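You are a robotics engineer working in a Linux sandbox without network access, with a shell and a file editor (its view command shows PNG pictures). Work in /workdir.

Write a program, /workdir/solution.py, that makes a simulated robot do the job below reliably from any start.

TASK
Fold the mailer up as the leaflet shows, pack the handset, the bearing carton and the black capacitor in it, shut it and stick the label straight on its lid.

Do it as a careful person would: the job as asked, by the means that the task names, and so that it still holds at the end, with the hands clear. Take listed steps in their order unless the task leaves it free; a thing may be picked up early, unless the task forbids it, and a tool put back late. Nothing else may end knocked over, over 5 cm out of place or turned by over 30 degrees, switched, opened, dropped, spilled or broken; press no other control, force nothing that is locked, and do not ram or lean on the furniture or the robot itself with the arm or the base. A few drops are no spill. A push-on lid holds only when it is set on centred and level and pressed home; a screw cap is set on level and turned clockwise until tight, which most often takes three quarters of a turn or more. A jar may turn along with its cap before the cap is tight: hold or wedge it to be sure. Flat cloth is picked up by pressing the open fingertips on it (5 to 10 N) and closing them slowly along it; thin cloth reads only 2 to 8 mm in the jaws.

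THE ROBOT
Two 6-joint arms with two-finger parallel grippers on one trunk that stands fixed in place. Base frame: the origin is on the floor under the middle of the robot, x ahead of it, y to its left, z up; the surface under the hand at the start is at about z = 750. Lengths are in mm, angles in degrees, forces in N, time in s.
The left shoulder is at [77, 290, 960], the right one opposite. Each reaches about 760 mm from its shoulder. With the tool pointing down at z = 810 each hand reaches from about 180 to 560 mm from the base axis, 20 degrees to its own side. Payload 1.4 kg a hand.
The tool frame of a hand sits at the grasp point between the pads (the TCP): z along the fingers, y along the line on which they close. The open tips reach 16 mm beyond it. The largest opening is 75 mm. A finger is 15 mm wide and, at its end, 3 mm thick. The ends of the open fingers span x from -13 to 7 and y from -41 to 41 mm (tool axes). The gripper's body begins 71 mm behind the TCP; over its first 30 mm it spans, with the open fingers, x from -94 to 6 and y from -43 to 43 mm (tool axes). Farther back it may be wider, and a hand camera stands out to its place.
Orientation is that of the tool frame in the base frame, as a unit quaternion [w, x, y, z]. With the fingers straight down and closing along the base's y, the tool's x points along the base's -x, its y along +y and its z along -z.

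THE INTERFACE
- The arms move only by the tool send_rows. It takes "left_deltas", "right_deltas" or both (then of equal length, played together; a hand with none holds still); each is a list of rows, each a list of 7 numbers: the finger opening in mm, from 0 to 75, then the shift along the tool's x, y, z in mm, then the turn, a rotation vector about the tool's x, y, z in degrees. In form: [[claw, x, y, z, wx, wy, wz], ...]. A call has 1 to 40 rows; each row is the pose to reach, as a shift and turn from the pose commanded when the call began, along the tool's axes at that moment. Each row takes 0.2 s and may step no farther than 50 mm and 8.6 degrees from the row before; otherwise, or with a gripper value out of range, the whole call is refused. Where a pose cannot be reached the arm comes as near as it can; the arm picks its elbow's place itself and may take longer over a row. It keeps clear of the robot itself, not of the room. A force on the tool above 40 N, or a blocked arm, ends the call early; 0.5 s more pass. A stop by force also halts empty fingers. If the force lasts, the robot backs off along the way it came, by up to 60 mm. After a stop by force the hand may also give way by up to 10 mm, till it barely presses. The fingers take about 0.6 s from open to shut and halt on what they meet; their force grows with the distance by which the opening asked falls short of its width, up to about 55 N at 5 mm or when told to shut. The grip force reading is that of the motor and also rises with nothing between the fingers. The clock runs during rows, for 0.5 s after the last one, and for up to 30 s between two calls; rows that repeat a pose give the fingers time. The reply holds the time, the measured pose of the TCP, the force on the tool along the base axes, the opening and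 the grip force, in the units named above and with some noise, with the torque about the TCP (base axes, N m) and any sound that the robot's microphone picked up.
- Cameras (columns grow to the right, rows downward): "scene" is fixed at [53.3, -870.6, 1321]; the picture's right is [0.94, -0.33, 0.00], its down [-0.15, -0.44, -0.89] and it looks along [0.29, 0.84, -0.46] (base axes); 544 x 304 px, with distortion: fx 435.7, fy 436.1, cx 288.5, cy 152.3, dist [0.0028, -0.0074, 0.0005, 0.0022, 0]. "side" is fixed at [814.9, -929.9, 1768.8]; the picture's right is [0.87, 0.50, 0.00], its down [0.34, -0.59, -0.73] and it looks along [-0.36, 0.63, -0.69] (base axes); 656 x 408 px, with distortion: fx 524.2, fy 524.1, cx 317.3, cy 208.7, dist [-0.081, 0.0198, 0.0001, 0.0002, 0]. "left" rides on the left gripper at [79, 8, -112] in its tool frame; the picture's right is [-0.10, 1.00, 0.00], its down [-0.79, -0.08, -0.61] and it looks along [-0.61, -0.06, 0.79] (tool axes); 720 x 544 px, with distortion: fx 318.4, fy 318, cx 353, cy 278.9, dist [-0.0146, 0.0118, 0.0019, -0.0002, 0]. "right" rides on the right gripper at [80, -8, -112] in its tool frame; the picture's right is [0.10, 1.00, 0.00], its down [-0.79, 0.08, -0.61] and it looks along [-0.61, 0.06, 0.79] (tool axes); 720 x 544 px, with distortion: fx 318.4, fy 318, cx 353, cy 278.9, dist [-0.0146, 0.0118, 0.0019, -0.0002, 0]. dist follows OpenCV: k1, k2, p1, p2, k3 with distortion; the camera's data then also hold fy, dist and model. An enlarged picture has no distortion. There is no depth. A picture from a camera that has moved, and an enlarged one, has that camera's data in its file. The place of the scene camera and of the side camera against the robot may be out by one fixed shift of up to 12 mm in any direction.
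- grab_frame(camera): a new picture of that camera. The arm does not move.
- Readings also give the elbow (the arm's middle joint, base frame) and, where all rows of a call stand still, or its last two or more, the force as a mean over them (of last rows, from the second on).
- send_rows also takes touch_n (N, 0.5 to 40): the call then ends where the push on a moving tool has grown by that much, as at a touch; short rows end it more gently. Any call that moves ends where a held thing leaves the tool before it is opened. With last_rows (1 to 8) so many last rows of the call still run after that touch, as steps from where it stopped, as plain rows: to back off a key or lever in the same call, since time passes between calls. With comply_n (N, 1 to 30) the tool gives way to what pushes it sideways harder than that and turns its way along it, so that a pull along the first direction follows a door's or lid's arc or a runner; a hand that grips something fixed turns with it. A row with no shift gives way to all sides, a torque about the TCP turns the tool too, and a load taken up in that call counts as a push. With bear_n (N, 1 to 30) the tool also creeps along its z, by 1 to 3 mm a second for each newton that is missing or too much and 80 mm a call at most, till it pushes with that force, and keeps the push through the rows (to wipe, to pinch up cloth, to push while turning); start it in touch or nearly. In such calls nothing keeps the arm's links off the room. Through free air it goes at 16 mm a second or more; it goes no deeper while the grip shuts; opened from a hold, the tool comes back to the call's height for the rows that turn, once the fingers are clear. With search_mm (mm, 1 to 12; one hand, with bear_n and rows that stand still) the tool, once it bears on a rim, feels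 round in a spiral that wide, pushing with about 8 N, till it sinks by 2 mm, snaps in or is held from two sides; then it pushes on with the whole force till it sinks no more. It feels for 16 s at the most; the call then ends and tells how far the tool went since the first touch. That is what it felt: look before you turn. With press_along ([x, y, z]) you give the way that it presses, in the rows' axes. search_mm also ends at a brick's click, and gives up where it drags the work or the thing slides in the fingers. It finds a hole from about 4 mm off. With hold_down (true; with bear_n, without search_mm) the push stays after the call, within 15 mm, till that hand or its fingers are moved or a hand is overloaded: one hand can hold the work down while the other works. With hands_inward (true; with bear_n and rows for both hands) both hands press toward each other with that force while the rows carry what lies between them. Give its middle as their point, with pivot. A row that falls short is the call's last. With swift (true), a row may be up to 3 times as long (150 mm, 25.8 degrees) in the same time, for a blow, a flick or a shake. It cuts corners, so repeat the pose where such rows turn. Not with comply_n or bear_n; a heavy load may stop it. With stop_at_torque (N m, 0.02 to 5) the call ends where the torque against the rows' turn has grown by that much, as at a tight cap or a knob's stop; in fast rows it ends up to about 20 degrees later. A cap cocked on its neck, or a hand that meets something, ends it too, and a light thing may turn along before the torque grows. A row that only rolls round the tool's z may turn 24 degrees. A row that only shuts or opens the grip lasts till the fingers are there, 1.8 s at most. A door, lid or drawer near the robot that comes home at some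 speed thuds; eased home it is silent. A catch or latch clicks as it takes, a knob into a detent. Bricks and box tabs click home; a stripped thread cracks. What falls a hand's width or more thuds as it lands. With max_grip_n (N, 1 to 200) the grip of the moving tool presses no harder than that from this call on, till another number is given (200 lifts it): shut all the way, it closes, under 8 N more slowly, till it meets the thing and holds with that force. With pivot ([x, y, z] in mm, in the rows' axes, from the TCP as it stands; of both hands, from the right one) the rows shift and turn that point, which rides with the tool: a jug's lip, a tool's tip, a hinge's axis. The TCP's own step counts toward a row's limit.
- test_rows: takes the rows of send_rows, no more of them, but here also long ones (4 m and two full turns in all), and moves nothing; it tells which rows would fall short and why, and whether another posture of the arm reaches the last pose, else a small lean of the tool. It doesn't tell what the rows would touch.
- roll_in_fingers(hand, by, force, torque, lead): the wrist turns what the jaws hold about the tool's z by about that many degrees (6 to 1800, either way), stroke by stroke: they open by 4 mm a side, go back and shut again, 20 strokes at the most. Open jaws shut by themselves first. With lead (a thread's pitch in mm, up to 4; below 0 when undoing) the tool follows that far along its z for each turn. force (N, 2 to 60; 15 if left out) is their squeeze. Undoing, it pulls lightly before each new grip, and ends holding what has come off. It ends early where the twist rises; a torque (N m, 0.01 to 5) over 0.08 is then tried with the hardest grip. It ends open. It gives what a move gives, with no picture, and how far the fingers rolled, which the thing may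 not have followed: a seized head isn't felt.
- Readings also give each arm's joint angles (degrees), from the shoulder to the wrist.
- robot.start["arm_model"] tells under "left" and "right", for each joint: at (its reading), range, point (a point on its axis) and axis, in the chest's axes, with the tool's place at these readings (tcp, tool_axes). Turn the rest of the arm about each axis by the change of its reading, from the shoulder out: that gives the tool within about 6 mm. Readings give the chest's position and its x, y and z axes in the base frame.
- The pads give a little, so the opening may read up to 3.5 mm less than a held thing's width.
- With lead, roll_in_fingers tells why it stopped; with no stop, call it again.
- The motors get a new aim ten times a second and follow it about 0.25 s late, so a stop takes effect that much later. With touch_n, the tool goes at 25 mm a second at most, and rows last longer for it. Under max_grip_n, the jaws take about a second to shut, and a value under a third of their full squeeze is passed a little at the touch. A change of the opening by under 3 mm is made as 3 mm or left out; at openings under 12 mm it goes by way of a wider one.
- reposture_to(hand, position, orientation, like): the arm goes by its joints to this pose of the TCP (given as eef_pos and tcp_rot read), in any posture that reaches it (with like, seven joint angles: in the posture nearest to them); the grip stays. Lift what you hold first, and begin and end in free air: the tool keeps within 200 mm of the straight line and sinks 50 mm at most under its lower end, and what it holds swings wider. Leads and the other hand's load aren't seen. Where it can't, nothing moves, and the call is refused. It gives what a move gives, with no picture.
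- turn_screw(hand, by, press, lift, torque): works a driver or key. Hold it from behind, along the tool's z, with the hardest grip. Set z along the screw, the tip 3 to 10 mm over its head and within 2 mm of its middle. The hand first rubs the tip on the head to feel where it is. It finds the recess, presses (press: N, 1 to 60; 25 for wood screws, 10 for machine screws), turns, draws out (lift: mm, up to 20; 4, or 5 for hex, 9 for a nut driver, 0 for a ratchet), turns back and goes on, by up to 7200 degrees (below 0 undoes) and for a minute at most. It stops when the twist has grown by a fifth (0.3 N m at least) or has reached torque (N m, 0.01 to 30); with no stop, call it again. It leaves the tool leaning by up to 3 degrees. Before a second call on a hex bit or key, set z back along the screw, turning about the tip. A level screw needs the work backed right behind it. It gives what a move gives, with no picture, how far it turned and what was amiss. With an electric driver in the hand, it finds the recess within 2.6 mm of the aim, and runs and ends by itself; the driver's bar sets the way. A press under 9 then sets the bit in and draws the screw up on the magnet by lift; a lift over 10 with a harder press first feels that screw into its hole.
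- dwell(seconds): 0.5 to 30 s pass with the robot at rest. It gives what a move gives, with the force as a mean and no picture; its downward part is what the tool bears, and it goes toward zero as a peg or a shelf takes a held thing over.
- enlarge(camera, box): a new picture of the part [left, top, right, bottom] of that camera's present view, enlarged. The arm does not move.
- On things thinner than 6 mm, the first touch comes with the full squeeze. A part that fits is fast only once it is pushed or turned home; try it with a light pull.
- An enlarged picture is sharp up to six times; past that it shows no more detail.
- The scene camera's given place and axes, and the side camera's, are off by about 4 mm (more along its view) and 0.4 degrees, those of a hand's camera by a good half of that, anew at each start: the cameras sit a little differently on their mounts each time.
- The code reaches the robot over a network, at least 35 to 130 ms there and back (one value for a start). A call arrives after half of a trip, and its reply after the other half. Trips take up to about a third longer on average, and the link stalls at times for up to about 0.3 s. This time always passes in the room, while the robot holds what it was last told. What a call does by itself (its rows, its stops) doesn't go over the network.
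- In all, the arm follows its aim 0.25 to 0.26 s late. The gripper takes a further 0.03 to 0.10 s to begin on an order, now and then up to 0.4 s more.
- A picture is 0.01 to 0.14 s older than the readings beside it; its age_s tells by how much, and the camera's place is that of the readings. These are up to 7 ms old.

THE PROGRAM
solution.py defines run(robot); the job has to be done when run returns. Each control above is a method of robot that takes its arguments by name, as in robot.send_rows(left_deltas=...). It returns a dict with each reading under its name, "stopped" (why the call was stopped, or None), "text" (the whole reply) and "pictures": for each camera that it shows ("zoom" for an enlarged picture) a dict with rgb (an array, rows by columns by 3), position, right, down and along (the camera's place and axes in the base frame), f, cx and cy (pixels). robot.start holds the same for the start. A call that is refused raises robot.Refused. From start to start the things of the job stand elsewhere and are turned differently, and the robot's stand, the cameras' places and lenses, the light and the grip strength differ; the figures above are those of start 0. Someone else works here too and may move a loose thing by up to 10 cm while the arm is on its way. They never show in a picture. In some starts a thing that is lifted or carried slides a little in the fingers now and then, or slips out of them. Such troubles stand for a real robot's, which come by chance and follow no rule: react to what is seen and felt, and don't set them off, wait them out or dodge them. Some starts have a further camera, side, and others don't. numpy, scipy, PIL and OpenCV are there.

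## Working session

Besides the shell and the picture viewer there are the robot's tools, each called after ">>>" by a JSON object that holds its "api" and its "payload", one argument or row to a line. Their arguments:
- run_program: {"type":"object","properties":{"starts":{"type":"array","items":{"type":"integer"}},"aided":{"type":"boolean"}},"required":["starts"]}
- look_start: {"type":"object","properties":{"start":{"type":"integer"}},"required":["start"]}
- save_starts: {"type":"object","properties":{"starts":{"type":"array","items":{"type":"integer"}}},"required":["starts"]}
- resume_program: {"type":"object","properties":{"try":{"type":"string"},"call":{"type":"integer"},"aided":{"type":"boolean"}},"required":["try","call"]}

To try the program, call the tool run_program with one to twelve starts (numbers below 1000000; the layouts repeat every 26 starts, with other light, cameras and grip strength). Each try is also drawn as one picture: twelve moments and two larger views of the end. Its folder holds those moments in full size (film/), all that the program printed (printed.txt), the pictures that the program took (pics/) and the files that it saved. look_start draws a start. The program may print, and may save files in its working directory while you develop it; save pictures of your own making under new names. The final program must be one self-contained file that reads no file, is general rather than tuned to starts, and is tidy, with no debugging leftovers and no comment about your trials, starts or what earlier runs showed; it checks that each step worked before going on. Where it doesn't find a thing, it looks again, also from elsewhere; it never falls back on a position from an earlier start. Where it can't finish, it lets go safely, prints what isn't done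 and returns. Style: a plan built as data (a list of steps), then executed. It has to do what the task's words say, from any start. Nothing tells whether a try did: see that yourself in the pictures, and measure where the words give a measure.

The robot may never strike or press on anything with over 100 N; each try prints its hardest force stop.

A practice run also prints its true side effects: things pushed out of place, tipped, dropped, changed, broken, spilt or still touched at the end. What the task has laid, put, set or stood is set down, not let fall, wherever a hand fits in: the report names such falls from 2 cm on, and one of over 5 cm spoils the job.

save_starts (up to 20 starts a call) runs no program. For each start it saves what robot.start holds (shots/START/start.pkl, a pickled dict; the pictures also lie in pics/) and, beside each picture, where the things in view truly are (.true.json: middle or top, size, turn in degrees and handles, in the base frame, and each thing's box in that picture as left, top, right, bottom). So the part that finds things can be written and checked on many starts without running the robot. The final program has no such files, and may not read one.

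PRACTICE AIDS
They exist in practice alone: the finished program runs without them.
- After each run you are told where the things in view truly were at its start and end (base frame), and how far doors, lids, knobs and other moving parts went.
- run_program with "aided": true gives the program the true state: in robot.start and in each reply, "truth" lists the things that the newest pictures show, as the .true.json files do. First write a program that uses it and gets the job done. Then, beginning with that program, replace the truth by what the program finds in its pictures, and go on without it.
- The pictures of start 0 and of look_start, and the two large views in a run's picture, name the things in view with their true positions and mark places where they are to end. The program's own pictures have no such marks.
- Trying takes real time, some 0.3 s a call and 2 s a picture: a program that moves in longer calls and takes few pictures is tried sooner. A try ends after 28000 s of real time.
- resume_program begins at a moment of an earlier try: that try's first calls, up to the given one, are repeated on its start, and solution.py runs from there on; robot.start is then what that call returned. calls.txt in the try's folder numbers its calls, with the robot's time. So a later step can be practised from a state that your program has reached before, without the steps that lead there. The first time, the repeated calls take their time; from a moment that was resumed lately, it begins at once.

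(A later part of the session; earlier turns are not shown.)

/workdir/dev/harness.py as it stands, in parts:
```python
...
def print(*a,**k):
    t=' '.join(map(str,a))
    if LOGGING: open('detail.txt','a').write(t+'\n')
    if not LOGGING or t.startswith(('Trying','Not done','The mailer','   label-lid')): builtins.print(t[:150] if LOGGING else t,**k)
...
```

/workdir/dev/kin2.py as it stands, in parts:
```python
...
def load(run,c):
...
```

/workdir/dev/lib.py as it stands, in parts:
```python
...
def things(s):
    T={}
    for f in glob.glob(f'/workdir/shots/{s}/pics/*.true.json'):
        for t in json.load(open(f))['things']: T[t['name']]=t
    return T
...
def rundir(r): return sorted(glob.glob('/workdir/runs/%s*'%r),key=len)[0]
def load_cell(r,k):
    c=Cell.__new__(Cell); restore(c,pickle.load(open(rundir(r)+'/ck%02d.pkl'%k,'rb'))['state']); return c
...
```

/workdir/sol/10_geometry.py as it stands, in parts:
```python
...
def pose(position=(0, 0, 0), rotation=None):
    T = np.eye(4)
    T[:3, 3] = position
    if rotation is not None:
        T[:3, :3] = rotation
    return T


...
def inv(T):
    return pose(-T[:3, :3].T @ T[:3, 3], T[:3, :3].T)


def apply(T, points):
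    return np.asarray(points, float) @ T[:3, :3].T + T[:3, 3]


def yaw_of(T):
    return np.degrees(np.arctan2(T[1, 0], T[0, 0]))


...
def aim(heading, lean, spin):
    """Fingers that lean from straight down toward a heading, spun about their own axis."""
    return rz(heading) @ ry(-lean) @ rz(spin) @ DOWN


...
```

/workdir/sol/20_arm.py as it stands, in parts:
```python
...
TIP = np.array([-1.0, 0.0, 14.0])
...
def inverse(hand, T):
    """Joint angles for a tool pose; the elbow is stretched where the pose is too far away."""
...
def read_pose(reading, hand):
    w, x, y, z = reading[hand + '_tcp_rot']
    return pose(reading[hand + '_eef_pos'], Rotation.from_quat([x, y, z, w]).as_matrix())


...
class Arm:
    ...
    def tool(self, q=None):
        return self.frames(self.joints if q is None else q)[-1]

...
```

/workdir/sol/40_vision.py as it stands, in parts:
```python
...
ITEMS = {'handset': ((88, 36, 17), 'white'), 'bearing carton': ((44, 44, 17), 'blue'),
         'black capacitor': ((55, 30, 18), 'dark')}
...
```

```bash
cd /workdir && cp -r sol sol_bak_ctx11 && cut -c1-260 runs/077_start17/detail.txt | grep -v "SOUND" | sed -n 1,110p
```

```text
== 0 find_mailer  (call 0)
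== 1 calibrate_arms  (call 0)
   [52 t55 real 73 cpu 4] M [392.2   5.4 762.8] yaw -0.3 (true [392.2   5.4 763. ] -0 tilt 0) 
== 2 survey  (call 52)
   [71 t71 real 22 cpu 2] M [392.2   5.4 762.8] yaw -0.3 (true [392.2   5.4 763. ] -0 tilt 0) 
== 3 clear_space  (call 71)
   [87 t86 gripped] M [392.2   5.4 762.8] yaw -0.3 (true [392.2   5.4 763. ] -0 tilt 0) 
   [87 ] l tip(m) [ 46.2 275.6   5.9] miss [-1.1  0.8 -0.8] F [-0.4  0.1  0.8] w 35.5
   MOVED 89 handset [431. 287. 771.] -> [429. 287. 797.] yaw 3.0 tilt 1
   MOVED 91 handset [429. 287. 797.] -> [303. 316. 804.] yaw 161.0 tilt 1
   MOVED 101 handset [300. 322. 793.] -> [304. 323. 771.] yaw -179.0 tilt 0
   [102 t98 set down] M [392.2   5.4 762.8] yaw -0.3 (true [392.2   5.4 763. ] -0 tilt 0) 
   [102 ] l tip(m) [-79.9 316.1   5.7] miss [-4.3 -2.  -3.5] F [-1.1  0.2  7. ] w 35.5
   [125 t118 gripped] M [392.2   5.4 762.8] yaw -0.3 (true [392.2   5.4 763. ] -0 tilt 0) 
   [125 ] l tip(m) [ 88.7 174.9   4. ] miss [-3.   1.   1.2] F [-2.7  1.2  0.3] w 29.6
   MOVED 127 black capacitor [472. 185. 771.] -> [469. 186. 799.] yaw -180.0 tilt 1
   MOVED 129 black capacitor [469. 186. 799.] -> [399. 361. 801.] yaw -90.0 tilt 1
   MOVED 139 black capacitor [399. 361. 793.] -> [402. 362. 771.] yaw -90.0 tilt 1
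   [140 t128 set down] M [392.2   5.4 762.8] yaw -0.3 (true [392.2   5.4 763. ] -0 tilt 0) 
   [140 ] l tip(m) [ 16.8 355.8   5.2] miss [-1.2 -1.1 -3.1] F [ 0.  -0.2  3.5] w 29.6
   [147 t134 real 94 cpu 4] M [392.2   5.4 762.8] yaw -0.3 (true [392.2   5.4 763. ] -0 tilt 0) 
== 4 slide_to_edge  (call 147)
   MOVED 164 mailer [387.  10. 763.] -> [353.  -9. 763.] yaw -105.0 tilt 0
   [179 t162 real 67 cpu 4] M [356.  -14.8 762.8] yaw -16.8 (true [356.1 -13.4 763. ] -16 tilt 0) 
== 5 tip_blank  (call 179)
   MOVED 192 mailer [351.  -9. 764.] -> [346.  -9. 793.] yaw -106.0 tilt 15
   [195 t174 real 26 cpu 3] M [351.4 -14.8 792.5] yaw -17.2 (true [351.1 -13.4 793. ] -16 tilt 15) front 0/-5
== 6 take_wing  (call 195)
   [205 t185 real 23 cpu 0] M [351.4 -14.8 792.5] yaw -17.2 (true [352.1 -14.4 790. ] -16 tilt 13) LW 27/25 RO 0/3
== 7 bend_front_wall  (call 205)
   MOVED 217 mailer [345.  -9. 776.] -> [318.  -1. 812.] yaw -107.0 tilt 62
   MOVED 219 mailer [318.  -1. 812.] -> [340.  -8. 789.] yaw -107.0 tilt 28
   [221 t213 real 68 cpu 8] M [349.7 -12.5 789.1] yaw -16.6 (true [345.1 -12.3 790. ] -16 tilt 26) front 28/28 LW 27/25
== 8 carry_blank  (call 221)
   MOVED 225 mailer [340.  -8. 790.] -> [420.   4. 792.] yaw -89.0 tilt 25
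   [230 t220 real 20 cpu 1] M [423.9  -1.2 791.5] yaw -0.5 (true [424.2  -0.8 791. ] 1 tilt 25) front 27/? lid 5/2 LW 27/24 RO 0/3
== 9 bend_back_wall  (call 230)
   MOVED 236 mailer [419.   4. 791.] -> [426.   6. 764.] yaw -89.0 tilt 1
   [241 t242 swung] M [429.1  -1.2 762.8] yaw -0.5 (true [431.2   2.2 763. ] 2 tilt 0) front 27/28 back 64/? lid 5/3 LW 27/24
   [241 ] l tip(m) [ 99.2 111.6 126.2] miss [-3.8 -4.6  1. ] F [3.3 0.5 2.1] w 1.5
   [241 ] r tip(m) [-25.  -62.4  -0.9] miss [4.9 2.3 6.2] F [-5.5 -4.  15.6] w 0.0
   [241 t242 real 57 cpu 11] M [429.1  -1.2 762.8] yaw -0.5 (true [431.2   2.2 763. ] 2 tilt 0) front 27/28 back 64/? lid 5/3 LW 27/24
== 10 retake_wing  (call 241)
== 11 raise_back_wall  (call 241)
   [248 t249 regrasped] M [429.1  -1.2 762.8] yaw -0.5 (true [432.2   3.1 763. ] 2 tilt 0) front 27/28 back 64/? lid 5/2 LW 27/9
   [248 ] l tip(m) [101.3 105.9 120. ] miss [ 1.  -0.1 -1.7] F [-1.   0.8 -0.3] w 1.1
   [248 ] r tip(m) [-24.7 -62.1  -0.9] miss [4.6 2.1 6.2] F [-4.6 -1.8 15.1] w 0.0
   [251 t253 pin leaves] M [429.1  -1.2 762.8] yaw -0.5 (true [432.2   3.1 763. ] 2 tilt 0) front 27/28 back 125/134 lid 5/? LW 27/-1
   [251 ] l tip(m) [-28.7 104.1  95.9] miss [7.4 2.1 5.2] F [ 0.1 -1.   1.8] w 1.5
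   [251 ] r tip(m) [-24.5 -61.8  -1. ] miss [4.4 1.8 6.3] F [-4.2 -2.1 13.8] w 0.0
   [257 t259 unpinned] M [429.1  -1.2 762.8] yaw -0.5 (true [431.2   3.2 763. ] 1 tilt 0) front 27/28 back 153/? lid 5/-5 LW 27/-1
   [262 t262 over] M [429.1  -1.2 762.8] yaw -0.5 (true [431.2   5.2 763. ] 1 tilt 0) front 27/28 back 153/? lid 5/13 LBE 0/-10 LW 27/-9
   [262 ] l tip(m) [-54.6 105.9  61.1] miss [-2.7 -0.1 -2.5] F [-0.7  1.4  6.5] w 1.5
   [275 t278 real 89 cpu 1] M [435.8   1.9 762.8] yaw 4.0 (true [435.2   2.1 763. ] 4 tilt 0) front 27/? back 86/? lid 3/1 LW 3/2
== 12 raise_front_wall  (call 275)
   [307 t308 pushed] M [435.8   1.9 762.8] yaw 4.0 (true [440.2   0.1 763. ] 7 tilt 0) front 147/121 back 86/85 lid 3/? LW 3/?
   [316 t318 swept] M [440.6  -1.2 762.3] yaw 7.2 (true [440.2   0.1 763. ] 7 tilt 0) front 68/70 back 85/85 lid 3/1 LW 3/2
   [336 t333 pushed] M [440.6  -1.2 762.3] yaw 7.2 (true [450.2  -3.  763. ] 13 tilt 0) front 153/78 back 85/84 lid 3/? LW 3/?
   [345 t343 swept] M [451.5  -4.2 762.3] yaw 13.4 (true [451.2  -4.  763. ] 14 tilt 0) front 68/70 back 82/83 lid 3/1 LW 3/2 RFE 4/1
   [365 t357 pushed] M [451.5  -4.2 762.3] yaw 13.4 (true [454.2  -3.  763. ] 15 tilt 0) front 159/109 back 82/83 lid 3/? LW 3/? RFE 4/1
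   [374 t367 swept] M [455.1  -4.4 762.4] yaw 15.5 (true [455.2  -4.  763. ] 16 tilt 0) front 68/70 back 82/83 lid 3/1 LW 3/2 RFE 4/1
FAILED Trouble('the front does not stay folded') ['raise_front_wall:1908', 'fold_over:1564']
   [374 ] l tip(m) [21.  39.6  2.2] miss [-5.5 -0.6  3.3] F [-3.5  1.7 18.3] w 0.0
   [374 ] r tip(m) [-107.6  -88.7  138.2] miss [0.4 1.7 1.7] F [ 0.5 -0.7 -1.6] w 0.0
   [378 t367 fail] M [455.1  -4.4 762.4] yaw 15.5 (true [455.2  -4.  763. ] 16 tilt 0) front 68/70 back 82/83 lid 3/1 LW 3/2 RFE 4/1
Trying to fold the front wall up: the front does not stay folded
   [398 t378 recovered] M [454.4  -4.3 762.9] yaw 15.6 (true [454.2  -3.  763. ] 16 tilt 0) front 69/70 back 82/? lid 3/1 LW 3/2 RFE 4/1
== 12 raise_front_wall  (call 398)
   [424 t398 pushed] M [454.4  -4.3 762.9] yaw 15.6 (true [454.2  -3.  763. ] 16 tilt 0) front 147/141 back 82/82 lid 3/? LFE 2/-5 LW 3/? RFE 4/-5
   [433 t408 swept] M [454.7  -4.1 762.3] yaw 15.7 (true [454.2  -3.  763. ] 16 tilt 0) front 81/82 back 81/82 lid 3/1 LW 3/2
   [441 t413 real 71 cpu 5] M [454.7  -3.6 762.8] yaw 15.6 (true [454.2  -3.  763. ] 16 tilt 0) front 82/82 back 81/? lid 3/1 LW 3/2
== 13 hold_box right (call 441)
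   [456 t424 real 24 cpu 1] M [454.1  -2.3 763. ] yaw 15.3 (true [453.2  -3.  763. ] 16 tilt 0) front 86/89 back 81/81 lid 3/1 LW 3/2
== 14 fold_ear left back (call 456)
   [480 t445 pushed] M [454.1  -2.3 763. ] yaw 15.3 (true [453.2  -3.  763. ] 16 tilt 0) front 86/89 back 77/71 lid 3/? LBE 149/148 LW 3/2
   [489 t456 swept] M [453.4  -2.6 762.5] yaw 15.4 (true [453.2  -3.  763. ] 16 tilt 0) front 89/89 back 62/64 lid 3/? LBE 86/86 LW 3/2
   [489 t456 real 100 cpu 3] M [453.4  -2.6 762.5] yaw 15.4 (true [453.2  -3.  763. ] 16 tilt 0) front 89/89 back 62/64 lid 3/? LBE 86/86 LW 3/2
== 15 fold_ear left front (call 489)
   [511 t473 pushed] M [453.4  -2.6 762.5] yaw 15.4 (true [453.2  -3.  763. ] 16 tilt 0) front 89/89 back 62/64 lid 3/? LFE 149/148 LBE 86/86 LW 3/?
   [520 t483 swept] M [453.7  -2.2 762.4] yaw 15.4 (true [453.2  -3.  763. ] 16 tilt 0) front 90/89 back 62/64 lid 3/? LFE 86/86 LBE 86/86 LW 3/?
   [520 t483 real 86 cpu 4] M [453.7  -2.2 762.4] yaw 15.4 (true [453.2  -3.  763. ] 16 tilt 0) front 90/89 back 62/64 lid 3/? LFE 86/86 LBE 86/86 LW 3/?
== 16 square_back_wall left (call 520)
   [529 t494 squared] M [453.7  -2.2 762.4] yaw 15.4 (true [453.2  -3.  764. ] 16 tilt 1) front 90/91 back 95/92 lid 3/3 LFE 86/86 LBE 86/86 LW 3/13
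   [529 ] l tip(m) [ 48.6 100.6 121.5] miss [ 0.  -0.2  2.5] F [ 3.3  1.2 -0.9] w 0.0
   [537 t500 real 58 cpu 1] M [454.1  -3.2 762.6] yaw 15.4 (true [453.2  -3.  763. ] 16 tilt 0) front 90/89 back 86/87 LFE 86/86 LBE 86/?
== 17 roll_side left (call 537)
FAILED Trouble('the left hand has no room for its work') ['roll_side:2041', 'roll_poses:1997', 'choose:959']
   [537 ] l tip(m) [-29.4 153.3 136.6] miss [-0.2  0.3 -0.1] F [ 2.8  1.8 -1.8] w 0.0
   [537 ] r tip(m) [-57.2 -26.   31.5] miss [1.2 0.4 2.5] F [-1.3 -2.6 16.8] w 1.5
   [541 t500 fail] M [454.1  -3.2 762.6] yaw 15.4 (true [453.2  -3.  763. ] 16 tilt 0) front 90/89 back 86/86 LFE 86/86 LBE 86/?
Trying to fold the left ears in and roll the left wall over them: the left hand has no room for its work
   [561 t511 recovered] M [454.6  -4.2 762.7] yaw 15.5 (true [453.2  -3.  763. ] 16 tilt 0) front 90/83 back 86/? LFE 89/86 LBE 86/86 LT -6/-0 LI 4/-0
== 13 hold_box right (call 561)
   [576 t522 real 20 cpu 1] M [451.8  -3.5 763. ] yaw 15.3 (true [451.2  -3.  763. ] 16 tilt 0) front 87/90 back 86/84 LFE 89/86 LBE 86/? LT -6/? LI 4/?
== 14 fold_ear left back (call 576)
== 15 fold_ear left front (call 576)
== 16 square_back_wall left (call 576)
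   [585 t530 squared] M [451.8  -3.5 763. ] yaw 15.3 (true [451.2  -3.  765. ] 16 tilt 2) front 87/92 back 95/92 lid 1/3 LFE 89/86 LBE 86/86 LT -6/? LI 4/? LW 2/4
   [585 ] l tip(m) [ 48.  100.7 120.6] miss [2.3 0.2 3.3] F [ 2.7  0.3 -0.7] w 0.0
   [593 t536 real 42 cpu 1] M [451.2  -3.3 762.5] yaw 15.5 (true [451.2  -3.  763. ] 16 tilt 0) front 87/90 back 86/87 LFE 89/86 LBE 86/? LT -6/? LI 4/? LW 3/2
== 17 roll_side left (call 593)
   MOVED 598 mailer [446.   2. 763.] -> [446.   1. 782.] yaw -74.0 tilt 8
   [606 t541 tilt 11.0 lack 29.0] M [448.8  -6.5 773.7] yaw 15.8 (true [449.1  -5.  774. ] 16 tilt 5) front 89/90 back 86/86 LFE 89/86 LBE 86/? LT -6/? LI 4/? LW 3/2 RO 6/2 RT 0/3
   [616 t545 tilt 16.0 lack 8.9] M [451.6 -11.  782.5] yaw 15.5 (true [452.1  -8.  782. ] 16 tilt 8) front 90/90 back 86/86 LFE 89/86 LBE 86/? LT -6/-0 LI 4/? LW 3/2 RO 6/2 RT 0/5
   [626 t548 tilt 17.8 lack 5.6] M [452.9 -13.1 783.8] yaw 15.7 (true [454.1 -11.  783. ] 16 tilt 9) front 89/90 back 86/86 LFE 89/86 LBE 86/? LT -6/-0 LI 4/? LW 3/2 RO 6/2 RT 0/5
   MOVED 633 mailer [449.  -6. 782.] -> [445.   2. 767.] yaw -75.0 tilt 3
   [641 t563 upright] M [451.4  -7.5 762.7] yaw 14.7 (true [449.2  -4.  763. ] 15 tilt 0) front 87/90 back 86/? LFE 89/90 LBE 86/90 LO 90/90 LT 32/26 LI 8/13 LW 3/2
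   [641 ] l tip(m) [-5.7 73.8 91.8] miss [ 5.5 -4.5  6.8] F [-2.   2.6  1.5] w 0.0
   [658 t576 squeezed] M [451.4  -7.5 762.7] yaw 14.7 (true [451.2  -4.  763. ] 15 tilt 0) front 87/89 back 86/86 LFE 89/90 LBE 86/90 LO 90/90 LT 90/72 LI 90/108 LW 3/?
   [658 ] l tip(m) [-0.2 87.3 26.6] miss [ 1.1 -3.6  0.5] F [ 1.1 -1.4  0. ] w 5.9
```

```bash
cd /workdir && cut -c1-260 runs/077_start1/detail.txt | grep -v "SOUND" | sed -n 14,75p
```

```text
   [104 t99 real 44 cpu 1] M [377.7 -47.6 762.8] yaw -0.2 (true [377.7 -47.6 763. ] -0 tilt 0) 
== 4 slide_to_edge  (call 104)
   MOVED 123 mailer [387. -48. 763.] -> [349. -45. 763.] yaw -100.0 tilt 0
   [138 t131 real 69 cpu 3] M [337.5 -44.1 762.8] yaw -11.5 (true [336.7 -43.5 763. ] -11 tilt 0) 
== 5 tip_blank  (call 138)
   MOVED 151 mailer [346. -44. 764.] -> [341. -44. 794.] yaw -100.0 tilt 16
   [154 t145 real 24 cpu 3] M [332.6 -42.8 793.4] yaw -11.9 (true [331.7 -43.5 794. ] -11 tilt 16) front 0/-6
== 6 take_wing  (call 154)
   [162 t157 real 21 cpu 0] M [332.6 -42.8 793.4] yaw -11.9 (true [331.7 -45.5 792. ] -11 tilt 15) LW 27/24 RFE 0/3
== 7 bend_front_wall  (call 162)
   MOVED 174 mailer [338. -45. 777.] -> [311. -40. 812.] yaw -102.0 tilt 62
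   MOVED 176 mailer [311. -40. 812.] -> [334. -45. 788.] yaw -102.0 tilt 27
   [178 t188 real 86 cpu 9] M [331.1 -41.1 789.1] yaw -11.3 (true [324.7 -44.5 789. ] -11 tilt 25) front 28/27 LW 27/26
== 8 carry_blank  (call 178)
   MOVED 182 mailer [334. -45. 789.] -> [432.  -5. 791.] yaw -89.0 tilt 25
   [187 t196 real 24 cpu 1] M [422.   -4.6 792.4] yaw -0.5 (true [422.8  -4.8 791. ] 1 tilt 25) front 26/? back -4/1 lid 6/2 LW 27/23 RO 0/3
== 9 bend_back_wall  (call 187)
   MOVED 193 mailer [431.  -4. 791.] -> [436.  -3. 763.] yaw -89.0 tilt 0
   [198 t219 swung] M [427.3  -4.7 762.8] yaw -0.5 (true [426.8  -1.8 763. ] 1 tilt 0) front 26/27 back 64/? lid 6/8 LW 27/24
   [198 ] l tip(m) [ 93.1 112.1 128.6] miss [ 0.9 -1.9 -1. ] F [1.7 1.1 0.1] w 1.4
   [198 ] r tip(m) [-27.3 -61.9   0.1] miss [7.2 1.8 5.2] F [-4.3 -4.4 15.7] w 0.0
   [198 t219 real 63 cpu 11] M [427.3  -4.7 762.8] yaw -0.5 (true [426.8  -1.8 763. ] 1 tilt 0) front 26/27 back 64/? lid 6/8 LW 27/24
== 10 retake_wing  (call 198)
== 11 raise_back_wall  (call 198)
   [205 t226 regrasped] M [427.3  -4.7 762.8] yaw -0.5 (true [426.8  -1.8 763. ] -0 tilt 0) front 26/27 back 64/? lid 6/5 LW 27/9
   [205 ] l tip(m) [ 99.6 104.6 120.4] miss [ 1.   1.2 -1.5] F [ 1.4  1.1 -0.3] w 1.3
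   [205 ] r tip(m) [-27.1 -61.9   0.1] miss [7.  1.8 5.2] F [-4.1 -2.9 14.6] w 0.0
   [208 t229 pin leaves] M [427.3  -4.7 762.8] yaw -0.5 (true [426.8  -1.8 763. ] 1 tilt 0) front 26/27 back 125/133 lid 6/? LW 27/-1
   [208 ] l tip(m) [-31.2 103.8  97.1] miss [8.6 2.3 2.8] F [2.4 0.6 0.6] w 1.3
   [208 ] r tip(m) [-27.1 -61.8  -0. ] miss [7.  1.7 5.3] F [-5.1 -3.7 16.1] w 0.0
   [214 t235 unpinned] M [427.3  -4.7 762.8] yaw -0.5 (true [427.8  -1.8 763. ] 1 tilt 0) front 26/27 back 153/? lid 6/-4 LW 27/-1
   [219 t239 over] M [427.3  -4.7 762.8] yaw -0.5 (true [428.8  -0.8 763. ] 1 tilt 0) front 26/27 back 153/? lid 6/15 LBE 0/-10 LW 27/-10
   [219 ] l tip(m) [-56.6 104.5  61. ] miss [-1.5  1.3 -4.1] F [ 1.6 -0.7  2.7] w 1.3
   [232 t255 real 89 cpu 2] M [431.9  -6.1 762.8] yaw 3.2 (true [430.8  -5.8 763. ] 4 tilt 0) front 26/? back 86/? lid 6/4 LW 3/2
== 12 raise_front_wall  (call 232)
   TEXT 247 stopped in row 5 (right hand): the force on the tool passed its limit at 40 N (the readings are from after the stop); the commanded pose is now the measured one 
FAILED Trouble('stopped in row 5 (right hand): the force on the tool passed its limit at 40 N (the readings are from after the stop); the commanded pose is now the measured one') ['raise_front_wall:1908', 'fold_over:1560', 'sweep:1540', 'glide:1062', 'drive:10
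   [247 ] l tip(m) [28.3 35.7  6.1] miss [0. 0. 0.] F [-0.8  1.3 -0.2] w 0.0
   [247 ] r tip(m) [-111.5  -52.6    3.5] miss [0. 0. 0.] F [0.3 0.9 0.4] w 0.0
   [251 t276 fail] M [431.9  -6.1 762.8] yaw 3.2 (true [431.8  -5.8 763. ] 3 tilt 0) front 26/27 back 86/86 lid 6/4 LW 3/2
Trying to fold the front wall up: stopped in row 5 (right hand): the force on the tool passed its limit at 40 N (the readings are from after the stop); the commanded pose is now the measured one
   [275 t290 recovered] M [439.2  -5.6 763.2] yaw 4.5 (true [435.8  -4.8 763. ] 5 tilt 0) front 24/28 back 86/? lid 6/4 LW 3/2
== 12 raise_front_wall  (call 275)
   [310 t320 pushed] M [439.2  -5.6 763.2] yaw 4.5 (true [436.8  -4.9 763. ] 5 tilt 0) front 147/143 back 86/84 lid 6/? LFE 0/-9 LW 3/? RFE 0/-9
   [319 t330 swept] M [437.1  -4.8 762.1] yaw 4.6 (true [436.8  -4.9 763. ] 5 tilt 0) front 83/84 back 83/84 lid 6/4 LW 3/2
   [327 t336 real 108 cpu 5] M [438.3  -5.  762.8] yaw 4.6 (true [436.8  -4.9 763. ] 5 tilt 0) front 83/84 back 83/? lid 6/4 LW 3/2
== 13 hold_box right (call 327)
   [342 t347 real 25 cpu 1] M [439.1  -4.4 762.8] yaw 4.1 (true [437.8  -4.9 763. ] 4 tilt 0) front 85/89 back 83/82 lid 6/4 LW 3/2
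== 14 fold_ear left back (call 342)
   [366 t368 pushed] M [439.1  -4.4 762.8] yaw 4.1 (true [434.8  -2.8 763. ] 6 tilt 0) front 85/90 back 77/21 lid 6/? LBE 149/119 LW 3/?
   [375 t378 swept] M [435.5  -2.5 762.6] yaw 6.0 (true [434.8  -2.8 763. ] 6 tilt 0) front 88/90 back 25/26 lid 6/? LBE 64/68 LW 3/?
   [391 t391 pushed] M [435.5  -2.5 762.6] yaw 6.0 (true [434.8  -2.8 763. ] 6 tilt 0) front 88/90 back 77/12 lid 6/? LBE 155/75 LW 3/?
   [400 t400 swept] M [435.9   0.5 761.8] yaw 5.7 (true [434.8  -2.8 763. ] 6 tilt 0) front 89/90 back 85/16 lid 6/? LBE 126/? LW 3/?
   [400 t400 real 180 cpu 5] M [435.9   0.5 761.8] yaw 5.7 (true [434.8  -2.8 763. ] 6 tilt 0) front 89/90 back 85/16 lid 6/? LBE 126/? LW 3/?
== 15 fold_ear left front (call 400)
   [428 t424 pushed] M [435.9   0.5 761.8] yaw 5.7 (true [434.8  -2.8 763. ] 6 tilt 0) front 89/90 back 85/? lid 6/? LFE 149/154 LBE 126/68 LW 3/?
   [437 t433 swept] M [434.9   3.7 761.8] yaw 5.6 (true [434.8  -2.8 763. ] 6 tilt 0) front 90/90 back 76/16 lid 6/? LFE 93/90 LBE 126/? LW 3/?
   [437 t433 real 104 cpu 4] M [434.9   3.7 761.8] yaw 5.6 (true [434.8  -2.8 763. ] 6 tilt 0) front 90/90 back 76/16 lid 6/? LFE 93/90 LBE 126/? LW 3/?
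== 16 square_back_wall left (call 437)
   [446 t444 squared] M [434.9   3.7 761.8] yaw 5.6 (true [434.8  -2.8 763. ] 6 tilt 0) front 90/90 back 95/? lid 6/? LFE 93/90 LBE 126/68 LW 3/?
   [446 ] l tip(m) [ 40.  102.2 113.1] miss [ 5.6 -1.3 10.7] F [ 1.4  0.6 -1. ] w 0.0
   [454 t449 real 46 cpu 1] M [435.4  -2.5 762.6] yaw 5.4 (true [434.8  -2.8 763. ] 6 tilt 0) front 90/90 back 100/16 lid 17/? LFE 93/90 LBE 126/? LW -51/?
```

```bash
cd /workdir && cat > dev/tr.py <<'E'
# tr.py run ck first last hand : fingertip track in the mailer's frame
exec(open('/workdir/dev/lib.py').read())
r,k,a,b,h=sys.argv[1],int(sys.argv[2]),int(sys.argv[3]),int(sys.argv[4]),sys.argv[5]
c=load_cell(r,k); F=inv(c.mailer.floor); arm=c.arms[h]
for n,d in pickle.load(open(rundir(r)+'/log.pkl','rb')):
    if a<=n<=b:
        T=F@arm.tool(inverse(h,read_pose(d,h))); z=T[:3,2]; lean=np.degrees(np.arccos(-z[2])); hd=np.degrees(np.arctan2(z[1],z[0]))
        print(n,'t%.0f'%d['clock'],apply(T,TIP),'h%.0f l%.0f s%.0f'%(hd,lean,-yaw_of(pose(rotation=aim(hd,lean,0).T@T[:3,:3]))),'F',np.array(d[h+'_ft_force']),'w',d[h+'_gripper_width'],d['stopped'] or '')
E
for s in "1 342 370" "17 456 484"; do set -- $s; python3 dev/tr.py 077_start$1 14 $2 $3 left; echo; done; grep -n "== 14" -A3 runs/077_start{11,2}/detail.txt | cut -c1-230
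```

```text
345 t354 [ 71.3 156.3  27.5] h-90 l56 s90 F [-1.5 -0.1  0.1] w 0.0 
347 t356 [ 63.2 122.2   4.6] h-90 l57 s90 F [ 4.2  0.7 -0.9] w 0.0 
349 t357 [ 60.4 122.9   7.9] h-87 l57 s86 F [ 5.8  0.4 -1.6] w 0.0 
351 t358 [ 57.9 123.3   8. ] h-88 l57 s86 F [-0.6 -0.7  1. ] w 0.0 
353 t360 [ 37.3 115.3   6. ] h-90 l57 s89 F [ 3.6 -0.1 -0.5] w 0.0 
355 t361 [ 21.7 108.6   6.2] h-91 l57 s91 F [4.6 1.5 0.8] w 0.0 
357 t362 [ 16.7 101.    8.7] h-61 l57 s91 F [ 2.   1.4 -1.7] w 0.0 
359 t364 [13.8 89.7 10.1] h-60 l56 s91 F [ 1.9  1.1 -3.1] w 0.0 
361 t365 [16.6 75.  14.3] h-61 l57 s90 F [-2.4  0.9  1. ] w 0.0 
363 t367 [26.7 61.  16.2] h-60 l45 s120 F [-0.5  0.7 -1.3] w 0.0 
365 t368 [36.4 56.  16.4] h-59 l45 s120 F [-3.5  0.1  2.6] w 0.0 
369 t376 [ 24.7 146.4  27.2] h-91 l56 s91 F [ 0.5  0.1 -0.8] w 0.0 

459 t432 [ 75.7 154.6  32.5] h-89 l57 s88 F [ 0.1  1.2 -0.2] w 0.0 
461 t433 [ 66.4 121.1   8.1] h-89 l57 s88 F [ 2.1  1.2 -1.8] w 0.0 
463 t434 [ 54.8 121.5  10.5] h-89 l57 s88 F [ 2.6  0.9 -1.5] w 0.0 
465 t436 [ 43.  117.4  12.4] h-89 l57 s88 F [ 3.3  1.4 -2.9] w 0.0 
467 t437 [ 31.2 109.7  14.9] h-89 l57 s89 F [ 1.5  0.8 -0.1] w 0.0 
469 t439 [22.6 99.5 16.2] h-59 l57 s89 F [ 2.4  0.8 -1.8] w 0.0 
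471 t440 [22.  86.2 20. ] h-59 l58 s88 F [-0.7 -0.1 -0.9] w 0.0 
473 t441 [24.6 74.9 21.6] h-59 l58 s88 F [-0.8  1.6  0.8] w 0.0 
475 t443 [28.9 65.  16.9] h-58 l45 s118 F [-0.8  1.9 -1.7] w 0.0 
477 t444 [39.1 54.9 19. ] h-58 l46 s118 F [-2.8  1.1  1.3] w 0.0 
479 t445 [37.4 54.8 17.7] h-59 l46 s118 F [-1.1  0.5  0.9] w 0.0 
483 t453 [ 29.6 143.7  35.7] h-89 l56 s89 F [ 2.2 -0.2 -1.6] w 0.0 

runs/077_start11/detail.txt:62:== 14 fold_ear left back (call 342)
runs/077_start11/detail.txt-63-   [368 t364 pushed] M [447.2  39.9 762.8] yaw 4.0 (true [443.1  41.7 763. ] 6 tilt 0) front 85/90 back 77/31 lid 4/? LBE 149/130 LW 4/?
runs/077_start11/detail.txt-64-   [377 t374 swept] M [442.3  42.2 762.4] yaw 5.9 (true [443.1  41.7 763. ] 6 tilt 0) front 85/90 back 37/40 lid 4/? LBE 68/75 LW 4/?
runs/077_start11/detail.txt-65-   [393 t386 pushed] M [442.3  42.2 762.4] yaw 5.9 (true [443.1  41.7 763. ] 6 tilt 0) front 85/90 back 77/23 lid 4/? LBE 155/87 LW 4/?
--
runs/077_start11/detail.txt:77:== 14 fold_ear left back (call 466)
runs/077_start11/detail.txt-78-   [482 t457 pushed] M [440.8  40.2 762.9] yaw 4.7 (true [444.1  39.7 763. ] 5 tilt 0) front 93/90 back 77/29 lid 4/? LBE 149/75 LW 4/?
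runs/077_start11/detail.txt-79-   [491 t466 swept] M [443.6  40.3 762.4] yaw 5.0 (true [444.1  39.7 763. ] 5 tilt 0) front 90/90 back 26/29 lid 4/? LBE 78/? LW 4/?
runs/077_start11/detail.txt-80-   [491 t466 real 70 cpu 3] M [443.6  40.3 762.4] yaw 5.0 (true [444.1  39.7 763. ] 5 tilt 0) front 90/90 back 26/29 lid 4/? LBE 78/? LW 4/?
--
runs/077_start2/detail.txt:93:== 14 fold_ear left back (call 572)
runs/077_start2/detail.txt-94-   [594 t540 pushed] M [475.   48.6 762.8] yaw 27.7 (true [474.9  48.2 763. ] 28 tilt 0) front 88/89 back 77/74 lid 5/? LBE 149/149 LW 3/2
runs/077_start2/detail.txt-95-   [603 t550 swept] M [474.1  49.3 762.2] yaw 27.8 (true [474.9  48.2 763. ] 28 tilt 0) front 88/89 back 61/62 lid 5/? LBE 87/86 LW 3/2
runs/077_start2/detail.txt-96-   [603 t550 real 93 cpu 3] M [474.1  49.3 762.2] yaw 27.8 (true [474.9  48.2 763. ] 28 tilt 0) front 88/89 back 61/62 lid 5/? LBE 87/86 LW 3/2
```

```bash
cd /workdir && for s in 3 20 22 7; do echo "#### $s"; grep -v "SOUND\|tip(m)" runs/077_start$s/detail.txt | cut -c1-250 | tail -22; done
```

```text
#### 3
   [135 t122 fail] M [281.4 -37.  778.2] yaw -11.8 (true [277.8 -38.  782. ] -12 tilt 10) front 16/-1 lid 0/3 LW 27/23
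Trying to lift the lid off the board: the right hand has no room for its work
   MOVED 141 mailer [284. -37. 781.] -> [277. -30. 767.] yaw -98.0 tilt 2
   [159 t145 recovered] M [266.3 -31.2 763.4] yaw -7.7 (true [266.8 -31.  767. ] -8 tilt 2) LO 0/4 LW 11/?
== 4 slide_to_edge  (call 159)
   MOVED 180 bearing carton [239. 178. 770.] -> [255. 178. 770.] yaw 86.0 tilt 0
   MOVED 182 mailer [279. -30. 767.] -> [294. -33. 768.] yaw -103.0 tilt 2
   MOVED 182 bearing carton [255. 178. 770.] -> [288. 176. 770.] yaw 84.0 tilt 0
   [195 t173 real 59 cpu 3] M [285.1 -33.9 763.3] yaw -13.6 (true [284.8 -34.  768. ] -14 tilt 2) LO 0/3 LW 11/?
== 5 tip_blank  (call 195)
FAILED Trouble("a move is out of reach: right hand would fall short: row 13 (row 13: the arm would meet the robot's body; short by 9.0 mm and 2.0 degrees; no clear posture reaches the last pose from here)") ['tip_blank:1728', 'come_down:1369', 'appro
   [202 t177 fail] M [285.1 -33.9 763.3] yaw -13.6 (true [284.8 -34.  768. ] -14 tilt 2) LO 0/3 LW 11/11
Trying to lift the lid off the board: a move is out of reach: right hand would fall short: row 13 (row 13: the arm would meet the robot's body; short by 9.0 mm and 2.0 degrees; no clear posture reaches the last pose from here)
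   [218 t184 recovered] M [284.3 -34.7 763.8] yaw -13.6 (true [284.8 -34.  768. ] -14 tilt 2) front -4/? LO 0/3 LW 10/?
== 4 slide_to_edge  (call 218)
== 5 tip_blank  (call 218)
FAILED Trouble('the right hand has no room for its work') ['tip_blank:1726', 'pin_pose:1389', 'choose:959']
   [222 t184 fail] M [284.3 -34.7 763.8] yaw -13.6 (true [284.8 -34.  768. ] -14 tilt 2) front -4/? LO 0/3 LW 10/?
Trying to lift the lid off the board: the right hand has no room for its work
   [238 t191 recovered] M [284.3 -35.4 763.8] yaw -13.7 (true [284.8 -34.  768. ] -14 tilt 2) front -4/? LO 0/3 LW 10/?
Not done: lift the lid off the board; fold the back wall up; fold the front wall up; fold the left ears in and roll the left wall over them; fold the right ears in and roll the right wall over them; pack the bearing carton; pack the black capacitor; 
   [247 t199 end] M [284.3 -35.4 763.8] yaw -13.7 (true [284.8 -34.  768. ] -14 tilt 2) front -4/? LO 0/3 LW 10/?
#### 20
FAILED Trouble('not all items are to be seen') ['survey:1304', 'find_items:1284']
   [73 t70 fail] M [ 387.1 -134.8  762.8] yaw 26.5 (true [ 387.1 -134.8  763. ] 27 tilt 0) 
Trying to find the mailer, the items and the label: not all items are to be seen
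   [77 t73 recovered] M [ 387.1 -134.8  762.8] yaw 26.5 (true [ 387.1 -134.8  763. ] 27 tilt 0) 
== 0 find_mailer  (call 77)
== 1 calibrate_arms  (call 77)
   [131 t124 real 67 cpu 4] M [ 387.3 -134.5  762.8] yaw 26.5 (true [ 387.3 -134.5  763. ] 26 tilt 0) 
== 2 survey  (call 131)
FAILED Trouble('not all items are to be seen') ['survey:1304', 'find_items:1284']
   [150 t138 fail] M [ 387.3 -134.5  762.8] yaw 26.5 (true [ 387.3 -134.5  763. ] 26 tilt 0) 
Trying to find the mailer, the items and the label: not all items are to be seen
   [154 t141 recovered] M [ 387.3 -134.5  762.8] yaw 26.5 (true [ 387.3 -134.5  763. ] 26 tilt 0) 
== 0 find_mailer  (call 154)
== 1 calibrate_arms  (call 154)
   [208 t192 real 69 cpu 5] M [ 387.2 -135.   762.8] yaw 26.5 (true [ 387.2 -135.   763. ] 26 tilt 0) 
== 2 survey  (call 208)
FAILED Trouble('not all items are to be seen') ['survey:1304', 'find_items:1284']
   [227 t206 fail] M [ 387.2 -135.   762.8] yaw 26.5 (true [ 387.2 -135.   763. ] 26 tilt 0) 
Trying to find the mailer, the items and the label: not all items are to be seen
   [231 t209 recovered] M [ 387.2 -135.   762.8] yaw 26.5 (true [ 387.2 -135.   763. ] 26 tilt 0) 
Not done: find the mailer, the items and the label; clear the space; lift the lid off the board; fold the back wall up; fold the front wall up; fold the left ears in and roll the left wall over them; fold the right ears in and roll the right wall ove
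   [240 t214 end] M [ 387.2 -135.   762.8] yaw 26.5 (true [ 387.2 -135.   763. ] 26 tilt 0) 
#### 22
== 3 clear_space  (call 68)
   [82 t79 gripped] M [490.2  10.2 762.8] yaw -0.1 (true [490.2  10.2 763. ] -0 tilt 0) 
   MOVED 84 bearing carton [463. 264. 770.] -> [464. 264. 800.] yaw -137.0 tilt 0
   MOVED 86 bearing carton [464. 264. 800.] -> [404. 358. 802.] yaw 0.0 tilt 1
   MOVED 96 bearing carton [405. 361. 793.] -> [409. 362. 773.] yaw 0.0 tilt 0
   [97 t90 set down] M [490.2  10.2 762.8] yaw -0.1 (true [490.2  10.2 763. ] -0 tilt 0) 
FAILED Trouble('there is no free place for the black capacitor') ['clear_space:2187', 'set_aside:2171']
   [108 t96 fail] M [490.2  10.2 762.8] yaw -0.1 (true [490.2  10.2 763. ] -0 tilt 0) 
Trying to clear the space: there is no free place for the black capacitor
   [128 t107 recovered] M [490.3  10.  762.8] yaw -0.1 (true [490.2  10.2 763. ] -0 tilt 0) 
== 3 clear_space  (call 128)
FAILED Trouble('there is no free place for the black capacitor') ['clear_space:2187', 'set_aside:2171']
   [132 t107 fail] M [490.3  10.  762.8] yaw -0.1 (true [490.2  10.2 763. ] -0 tilt 0) 
Trying to clear the space: there is no free place for the black capacitor
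   [148 t113 recovered] M [490.2  10.5 762.8] yaw -0.1 (true [490.2  10.2 763. ] -0 tilt 0) 
== 3 clear_space  (call 148)
FAILED Trouble('there is no free place for the black capacitor') ['clear_space:2187', 'set_aside:2171']
   [152 t113 fail] M [490.2  10.5 762.8] yaw -0.1 (true [490.2  10.2 763. ] -0 tilt 0) 
Trying to clear the space: there is no free place for the black capacitor
   [168 t118 recovered] M [490.2  10.8 762.8] yaw -0.1 (true [490.2  10.2 763. ] -0 tilt 0) 
Not done: clear the space; lift the lid off the board; fold the back wall up; fold the front wall up; fold the left ears in and roll the left wall over them; fold the right ears in and roll the right wall over them; pack the bearing carton; pack the 
   [177 t126 end] M [490.2  10.8 762.8] yaw -0.1 (true [490.2  10.2 763. ] -0 tilt 0) 
#### 7
   MOVED 84 handset [430. 161. 799.] -> [502. 274. 802.] yaw -180.0 tilt 0
   MOVED 92 handset [500. 274. 793.] -> [502. 274. 771.] yaw -180.0 tilt 0
   [93 t87 set down] M [ 311.6 -116.4  762.8] yaw 16.0 (true [ 311.6 -116.4  763. ] 16 tilt 0) 
   [100 t92 real 40 cpu 2] M [ 311.6 -116.4  762.8] yaw 16.0 (true [ 311.6 -116.4  763. ] 16 tilt 0) 
== 4 slide_to_edge  (call 100)
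   REACH 119 left hand out of reach, approached as far as the arm can: row 17 (row 17: the arm would meet the other arm; short by 4.0 mm and 0.0 degrees)
FAILED Trouble('a move is out of reach: right hand would fall short: row 15, 16, 17 (row 15: the arm would meet the other arm; short by 37.0 mm and 6.0 degrees; no clear posture reaches the last pose from here)') ['slide_to_edge:1703', 'come_down:136
   [141 t124 fail] M [ 302.6 -122.3  762.8] yaw 6.3 (true [ 302.6 -122.4  763. ] 6 tilt 0) 
Trying to lift the lid off the board: a move is out of reach: right hand would fall short: row 15, 16, 17 (row 15: the arm would meet the other arm; short by 37.0 mm and 6.0 degrees; no clear posture reaches the last pose from here)
   [157 t133 recovered] M [ 303.  -121.5  762.7] yaw 6.3 (true [ 302.6 -122.4  763. ] 6 tilt 0) 
== 4 slide_to_edge  (call 157)
FAILED Trouble('a move is out of reach: right hand would fall short: row 8, 9, 10, 11 (row 8: the arm would meet the other arm; short by 30.0 mm and 6.0 degrees; no clear posture reaches the last pose from here)') ['slide_to_edge:1703', 'come_down:13
   [162 t133 fail] M [ 303.  -121.5  762.7] yaw 6.3 (true [ 302.6 -122.4  763. ] 6 tilt 0) 
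Trying to lift the lid off the board: a move is out of reach: right hand would fall short: row 8, 9, 10, 11 (row 8: the arm would meet the other arm; short by 30.0 mm and 6.0 degrees; no clear posture reaches the last pose from here)
   [178 t141 recovered] M [ 303.3 -121.6  762.7] yaw 6.3 (true [ 302.6 -122.4  763. ] 6 tilt 0) 
== 4 slide_to_edge  (call 178)
FAILED Trouble('the right hand finds no way to [298. -73. 804.]') ['slide_to_edge:1703', 'come_down:1369', 'approach:1117', 'travel:1100', 'route:994']
   [182 t141 fail] M [ 303.3 -121.6  762.7] yaw 6.3 (true [ 302.6 -122.4  763. ] 6 tilt 0) 
Trying to lift the lid off the board: the right hand finds no way to [298. -73. 804.]
   [198 t151 recovered] M [ 302.9 -121.7  762.7] yaw 6.3 (true [ 302.6 -122.4  763. ] 6 tilt 0) 
Not done: lift the lid off the board; fold the back wall up; fold the front wall up; fold the left ears in and roll the left wall over them; fold the right ears in and roll the right wall over them; pack the bearing carton; pack the black capacitor; 
   [207 t159 end] M [ 302.9 -121.7  762.7] yaw 6.3 (true [ 302.6 -122.4  763. ] 6 tilt 0) 
```

```bash
cd /workdir && python3 - <<'E'
exec(open('/workdir/dev/lib.py').read())
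for s in range(26):
    T=things(s); L=T['label']['centre']; M=T['mailer']
    print(s,'edge',L[0]-178,'label y',L[1],'| M',M['centre'][:2],M['yaw']+90,'|',' '.join('%s %s %.0f'%(n[:4],T[n]['centre'][:2],T[n]['yaw']) for n in ITEMS if n in T), [n for n in T if not n.startswith('mailer') and n not in ITEMS and n!='label'])
E
```

```text
0 edge 199.0 label y -410.0 | M [337.0, -90.0] 0.0 | hand [257.0, 289.0] 30 bear [340.0, 298.0] -171 blac [414.0, 258.0] 12 []
1 edge 249.0 label y -368.0 | M [387.0, -48.0] 0.0 | hand [478.0, 202.0] -55 bear [275.0, 178.0] 119 blac [408.0, 295.0] 101 ['label feeder', 'new armature']
2 edge 299.0 label y -260.0 | M [437.0, 60.0] 0.0 | hand [535.0, 362.0] 74 bear [411.0, 329.0] -4 blac [346.0, 245.0] -116 []
3 edge 199.0 label y -360.0 | M [337.0, -40.0] 0.0 | hand [355.0, 317.0] -95 bear [239.0, 178.0] 86 blac [239.0, 320.0] -56 ['label feeder']
4 edge 299.0 label y -310.0 | M [437.0, 10.0] 0.0 | hand [420.0, 396.0] -44 bear [320.0, 214.0] 106 blac [486.0, 304.0] -36 []
5 edge 249.0 label y -410.0 | M [387.0, -90.0] 0.0 | hand [264.0, 234.0] -167 bear [278.0, 113.0] 102 blac [389.0, 250.0] 103 []
6 edge 249.0 label y -260.0 | M [387.0, 60.0] 0.0 | hand [479.0, 408.0] -83 bear [259.0, 366.0] -27 blac [326.0, 442.0] 18 ['label feeder']
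7 edge 199.0 label y -410.0 | M [324.0, -119.0] 16.0 | hand [429.0, 160.0] -55 bear [404.0, 250.0] -71 blac [237.0, 289.0] 93 []
8 edge 299.0 label y -360.0 | M [437.0, -40.0] 0.0 | hand [471.0, 241.0] -63 bear [366.0, 227.0] -124 blac [369.0, 316.0] -37 []
9 edge 349.0 label y -310.0 | M [487.0, 10.0] 0.0 | hand [569.0, 306.0] -87 bear [369.0, 386.0] 125 blac [472.0, 387.0] -39 ['label feeder']
10 edge 299.0 label y -410.0 | M [465.0, -100.0] 36.0 | hand [456.0, 294.0] -12 bear [353.0, 157.0] -61 blac [438.0, 197.0] -100 ['label feeder']
11 edge 199.0 label y -260.0 | M [337.0, 60.0] 0.0 | hand [429.0, 310.0] -55 bear [250.0, 394.0] -24 blac [382.0, 426.0] 103 ['packing board']
12 edge 249.0 label y -460.0 | M [468.0, -72.0] -71.0 | hand [482.0, 153.0] 61 bear [261.0, 174.0] 91 blac [294.0, 61.0] -172 ['packing board']
13 edge 249.0 label y -360.0 | M [387.0, -40.0] 0.0 | hand [440.0, 227.0] -10 bear [280.0, 280.0] 50 blac [284.0, 148.0] 138 ['packing board']
14 edge 299.0 label y -310.0 | M [437.0, 10.0] 0.0 | hand [478.0, 259.0] -87 bear [455.0, 382.0] 52 blac [354.0, 382.0] 125 ['label feeder', 'new armature']
15 edge 249.0 label y -360.0 | M [387.0, -40.0] 0.0 | hand [304.0, 232.0] 106 bear [451.0, 298.0] -87 blac [283.0, 326.0] 129 []
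16 edge 249.0 label y -360.0 | M [387.0, -40.0] 0.0 | hand [330.0, 334.0] -56 bear [475.0, 218.0] 87 blac [490.0, 286.0] 67 ['packing board']
17 edge 249.0 label y -310.0 | M [387.0, 10.0] 0.0 | hand [431.0, 287.0] 3 bear [259.0, 199.0] -111 blac [472.0, 187.0] -180 ['label feeder', 'packing board']
18 edge 249.0 label y -310.0 | M [387.0, 10.0] 0.0 | hand [479.0, 260.0] -55 bear [272.0, 365.0] 15 blac [281.0, 225.0] 5 []
19 edge 299.0 label y -410.0 | M [437.0, -90.0] 0.0 | hand [433.0, 202.0] -135 bear [314.0, 151.0] -101 blac [448.0, 286.0] -33 []
20 edge 249.0 label y -460.0 | M [396.0, -135.0] 27.0 | hand [462.0, 212.0] 5 bear [319.0, 127.0] 109 blac [275.0, 238.0] 3 ['packing board']
21 edge 249.0 label y -310.0 | M [387.0, 10.0] 0.0 | hand [487.0, 332.0] -6 bear [299.0, 359.0] -77 blac [472.0, 244.0] 176 []
22 edge 349.0 label y -310.0 | M [487.0, 10.0] 0.0 | hand [495.0, 398.0] 19 bear [465.0, 266.0] -137 blac [544.0, 308.0] -45 ['label feeder']
23 edge 249.0 label y -310.0 | M [460.0, -66.0] 65.0 | hand [388.0, 289.0] 39 bear [275.0, 390.0] -13 blac [477.0, 346.0] 121 ['label feeder', 'packing board']
24 edge 349.0 label y -310.0 | M [487.0, 10.0] 0.0 | hand [548.0, 301.0] 175 bear [364.0, 267.0] 134 blac [411.0, 388.0] -117 ['label feeder']
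25 edge 299.0 label y -310.0 | M [437.0, 10.0] 0.0 | hand [527.0, 304.0] -57 bear [377.0, 380.0] 77 blac [337.0, 230.0] -14 ['label feeder', 'new armature']
```

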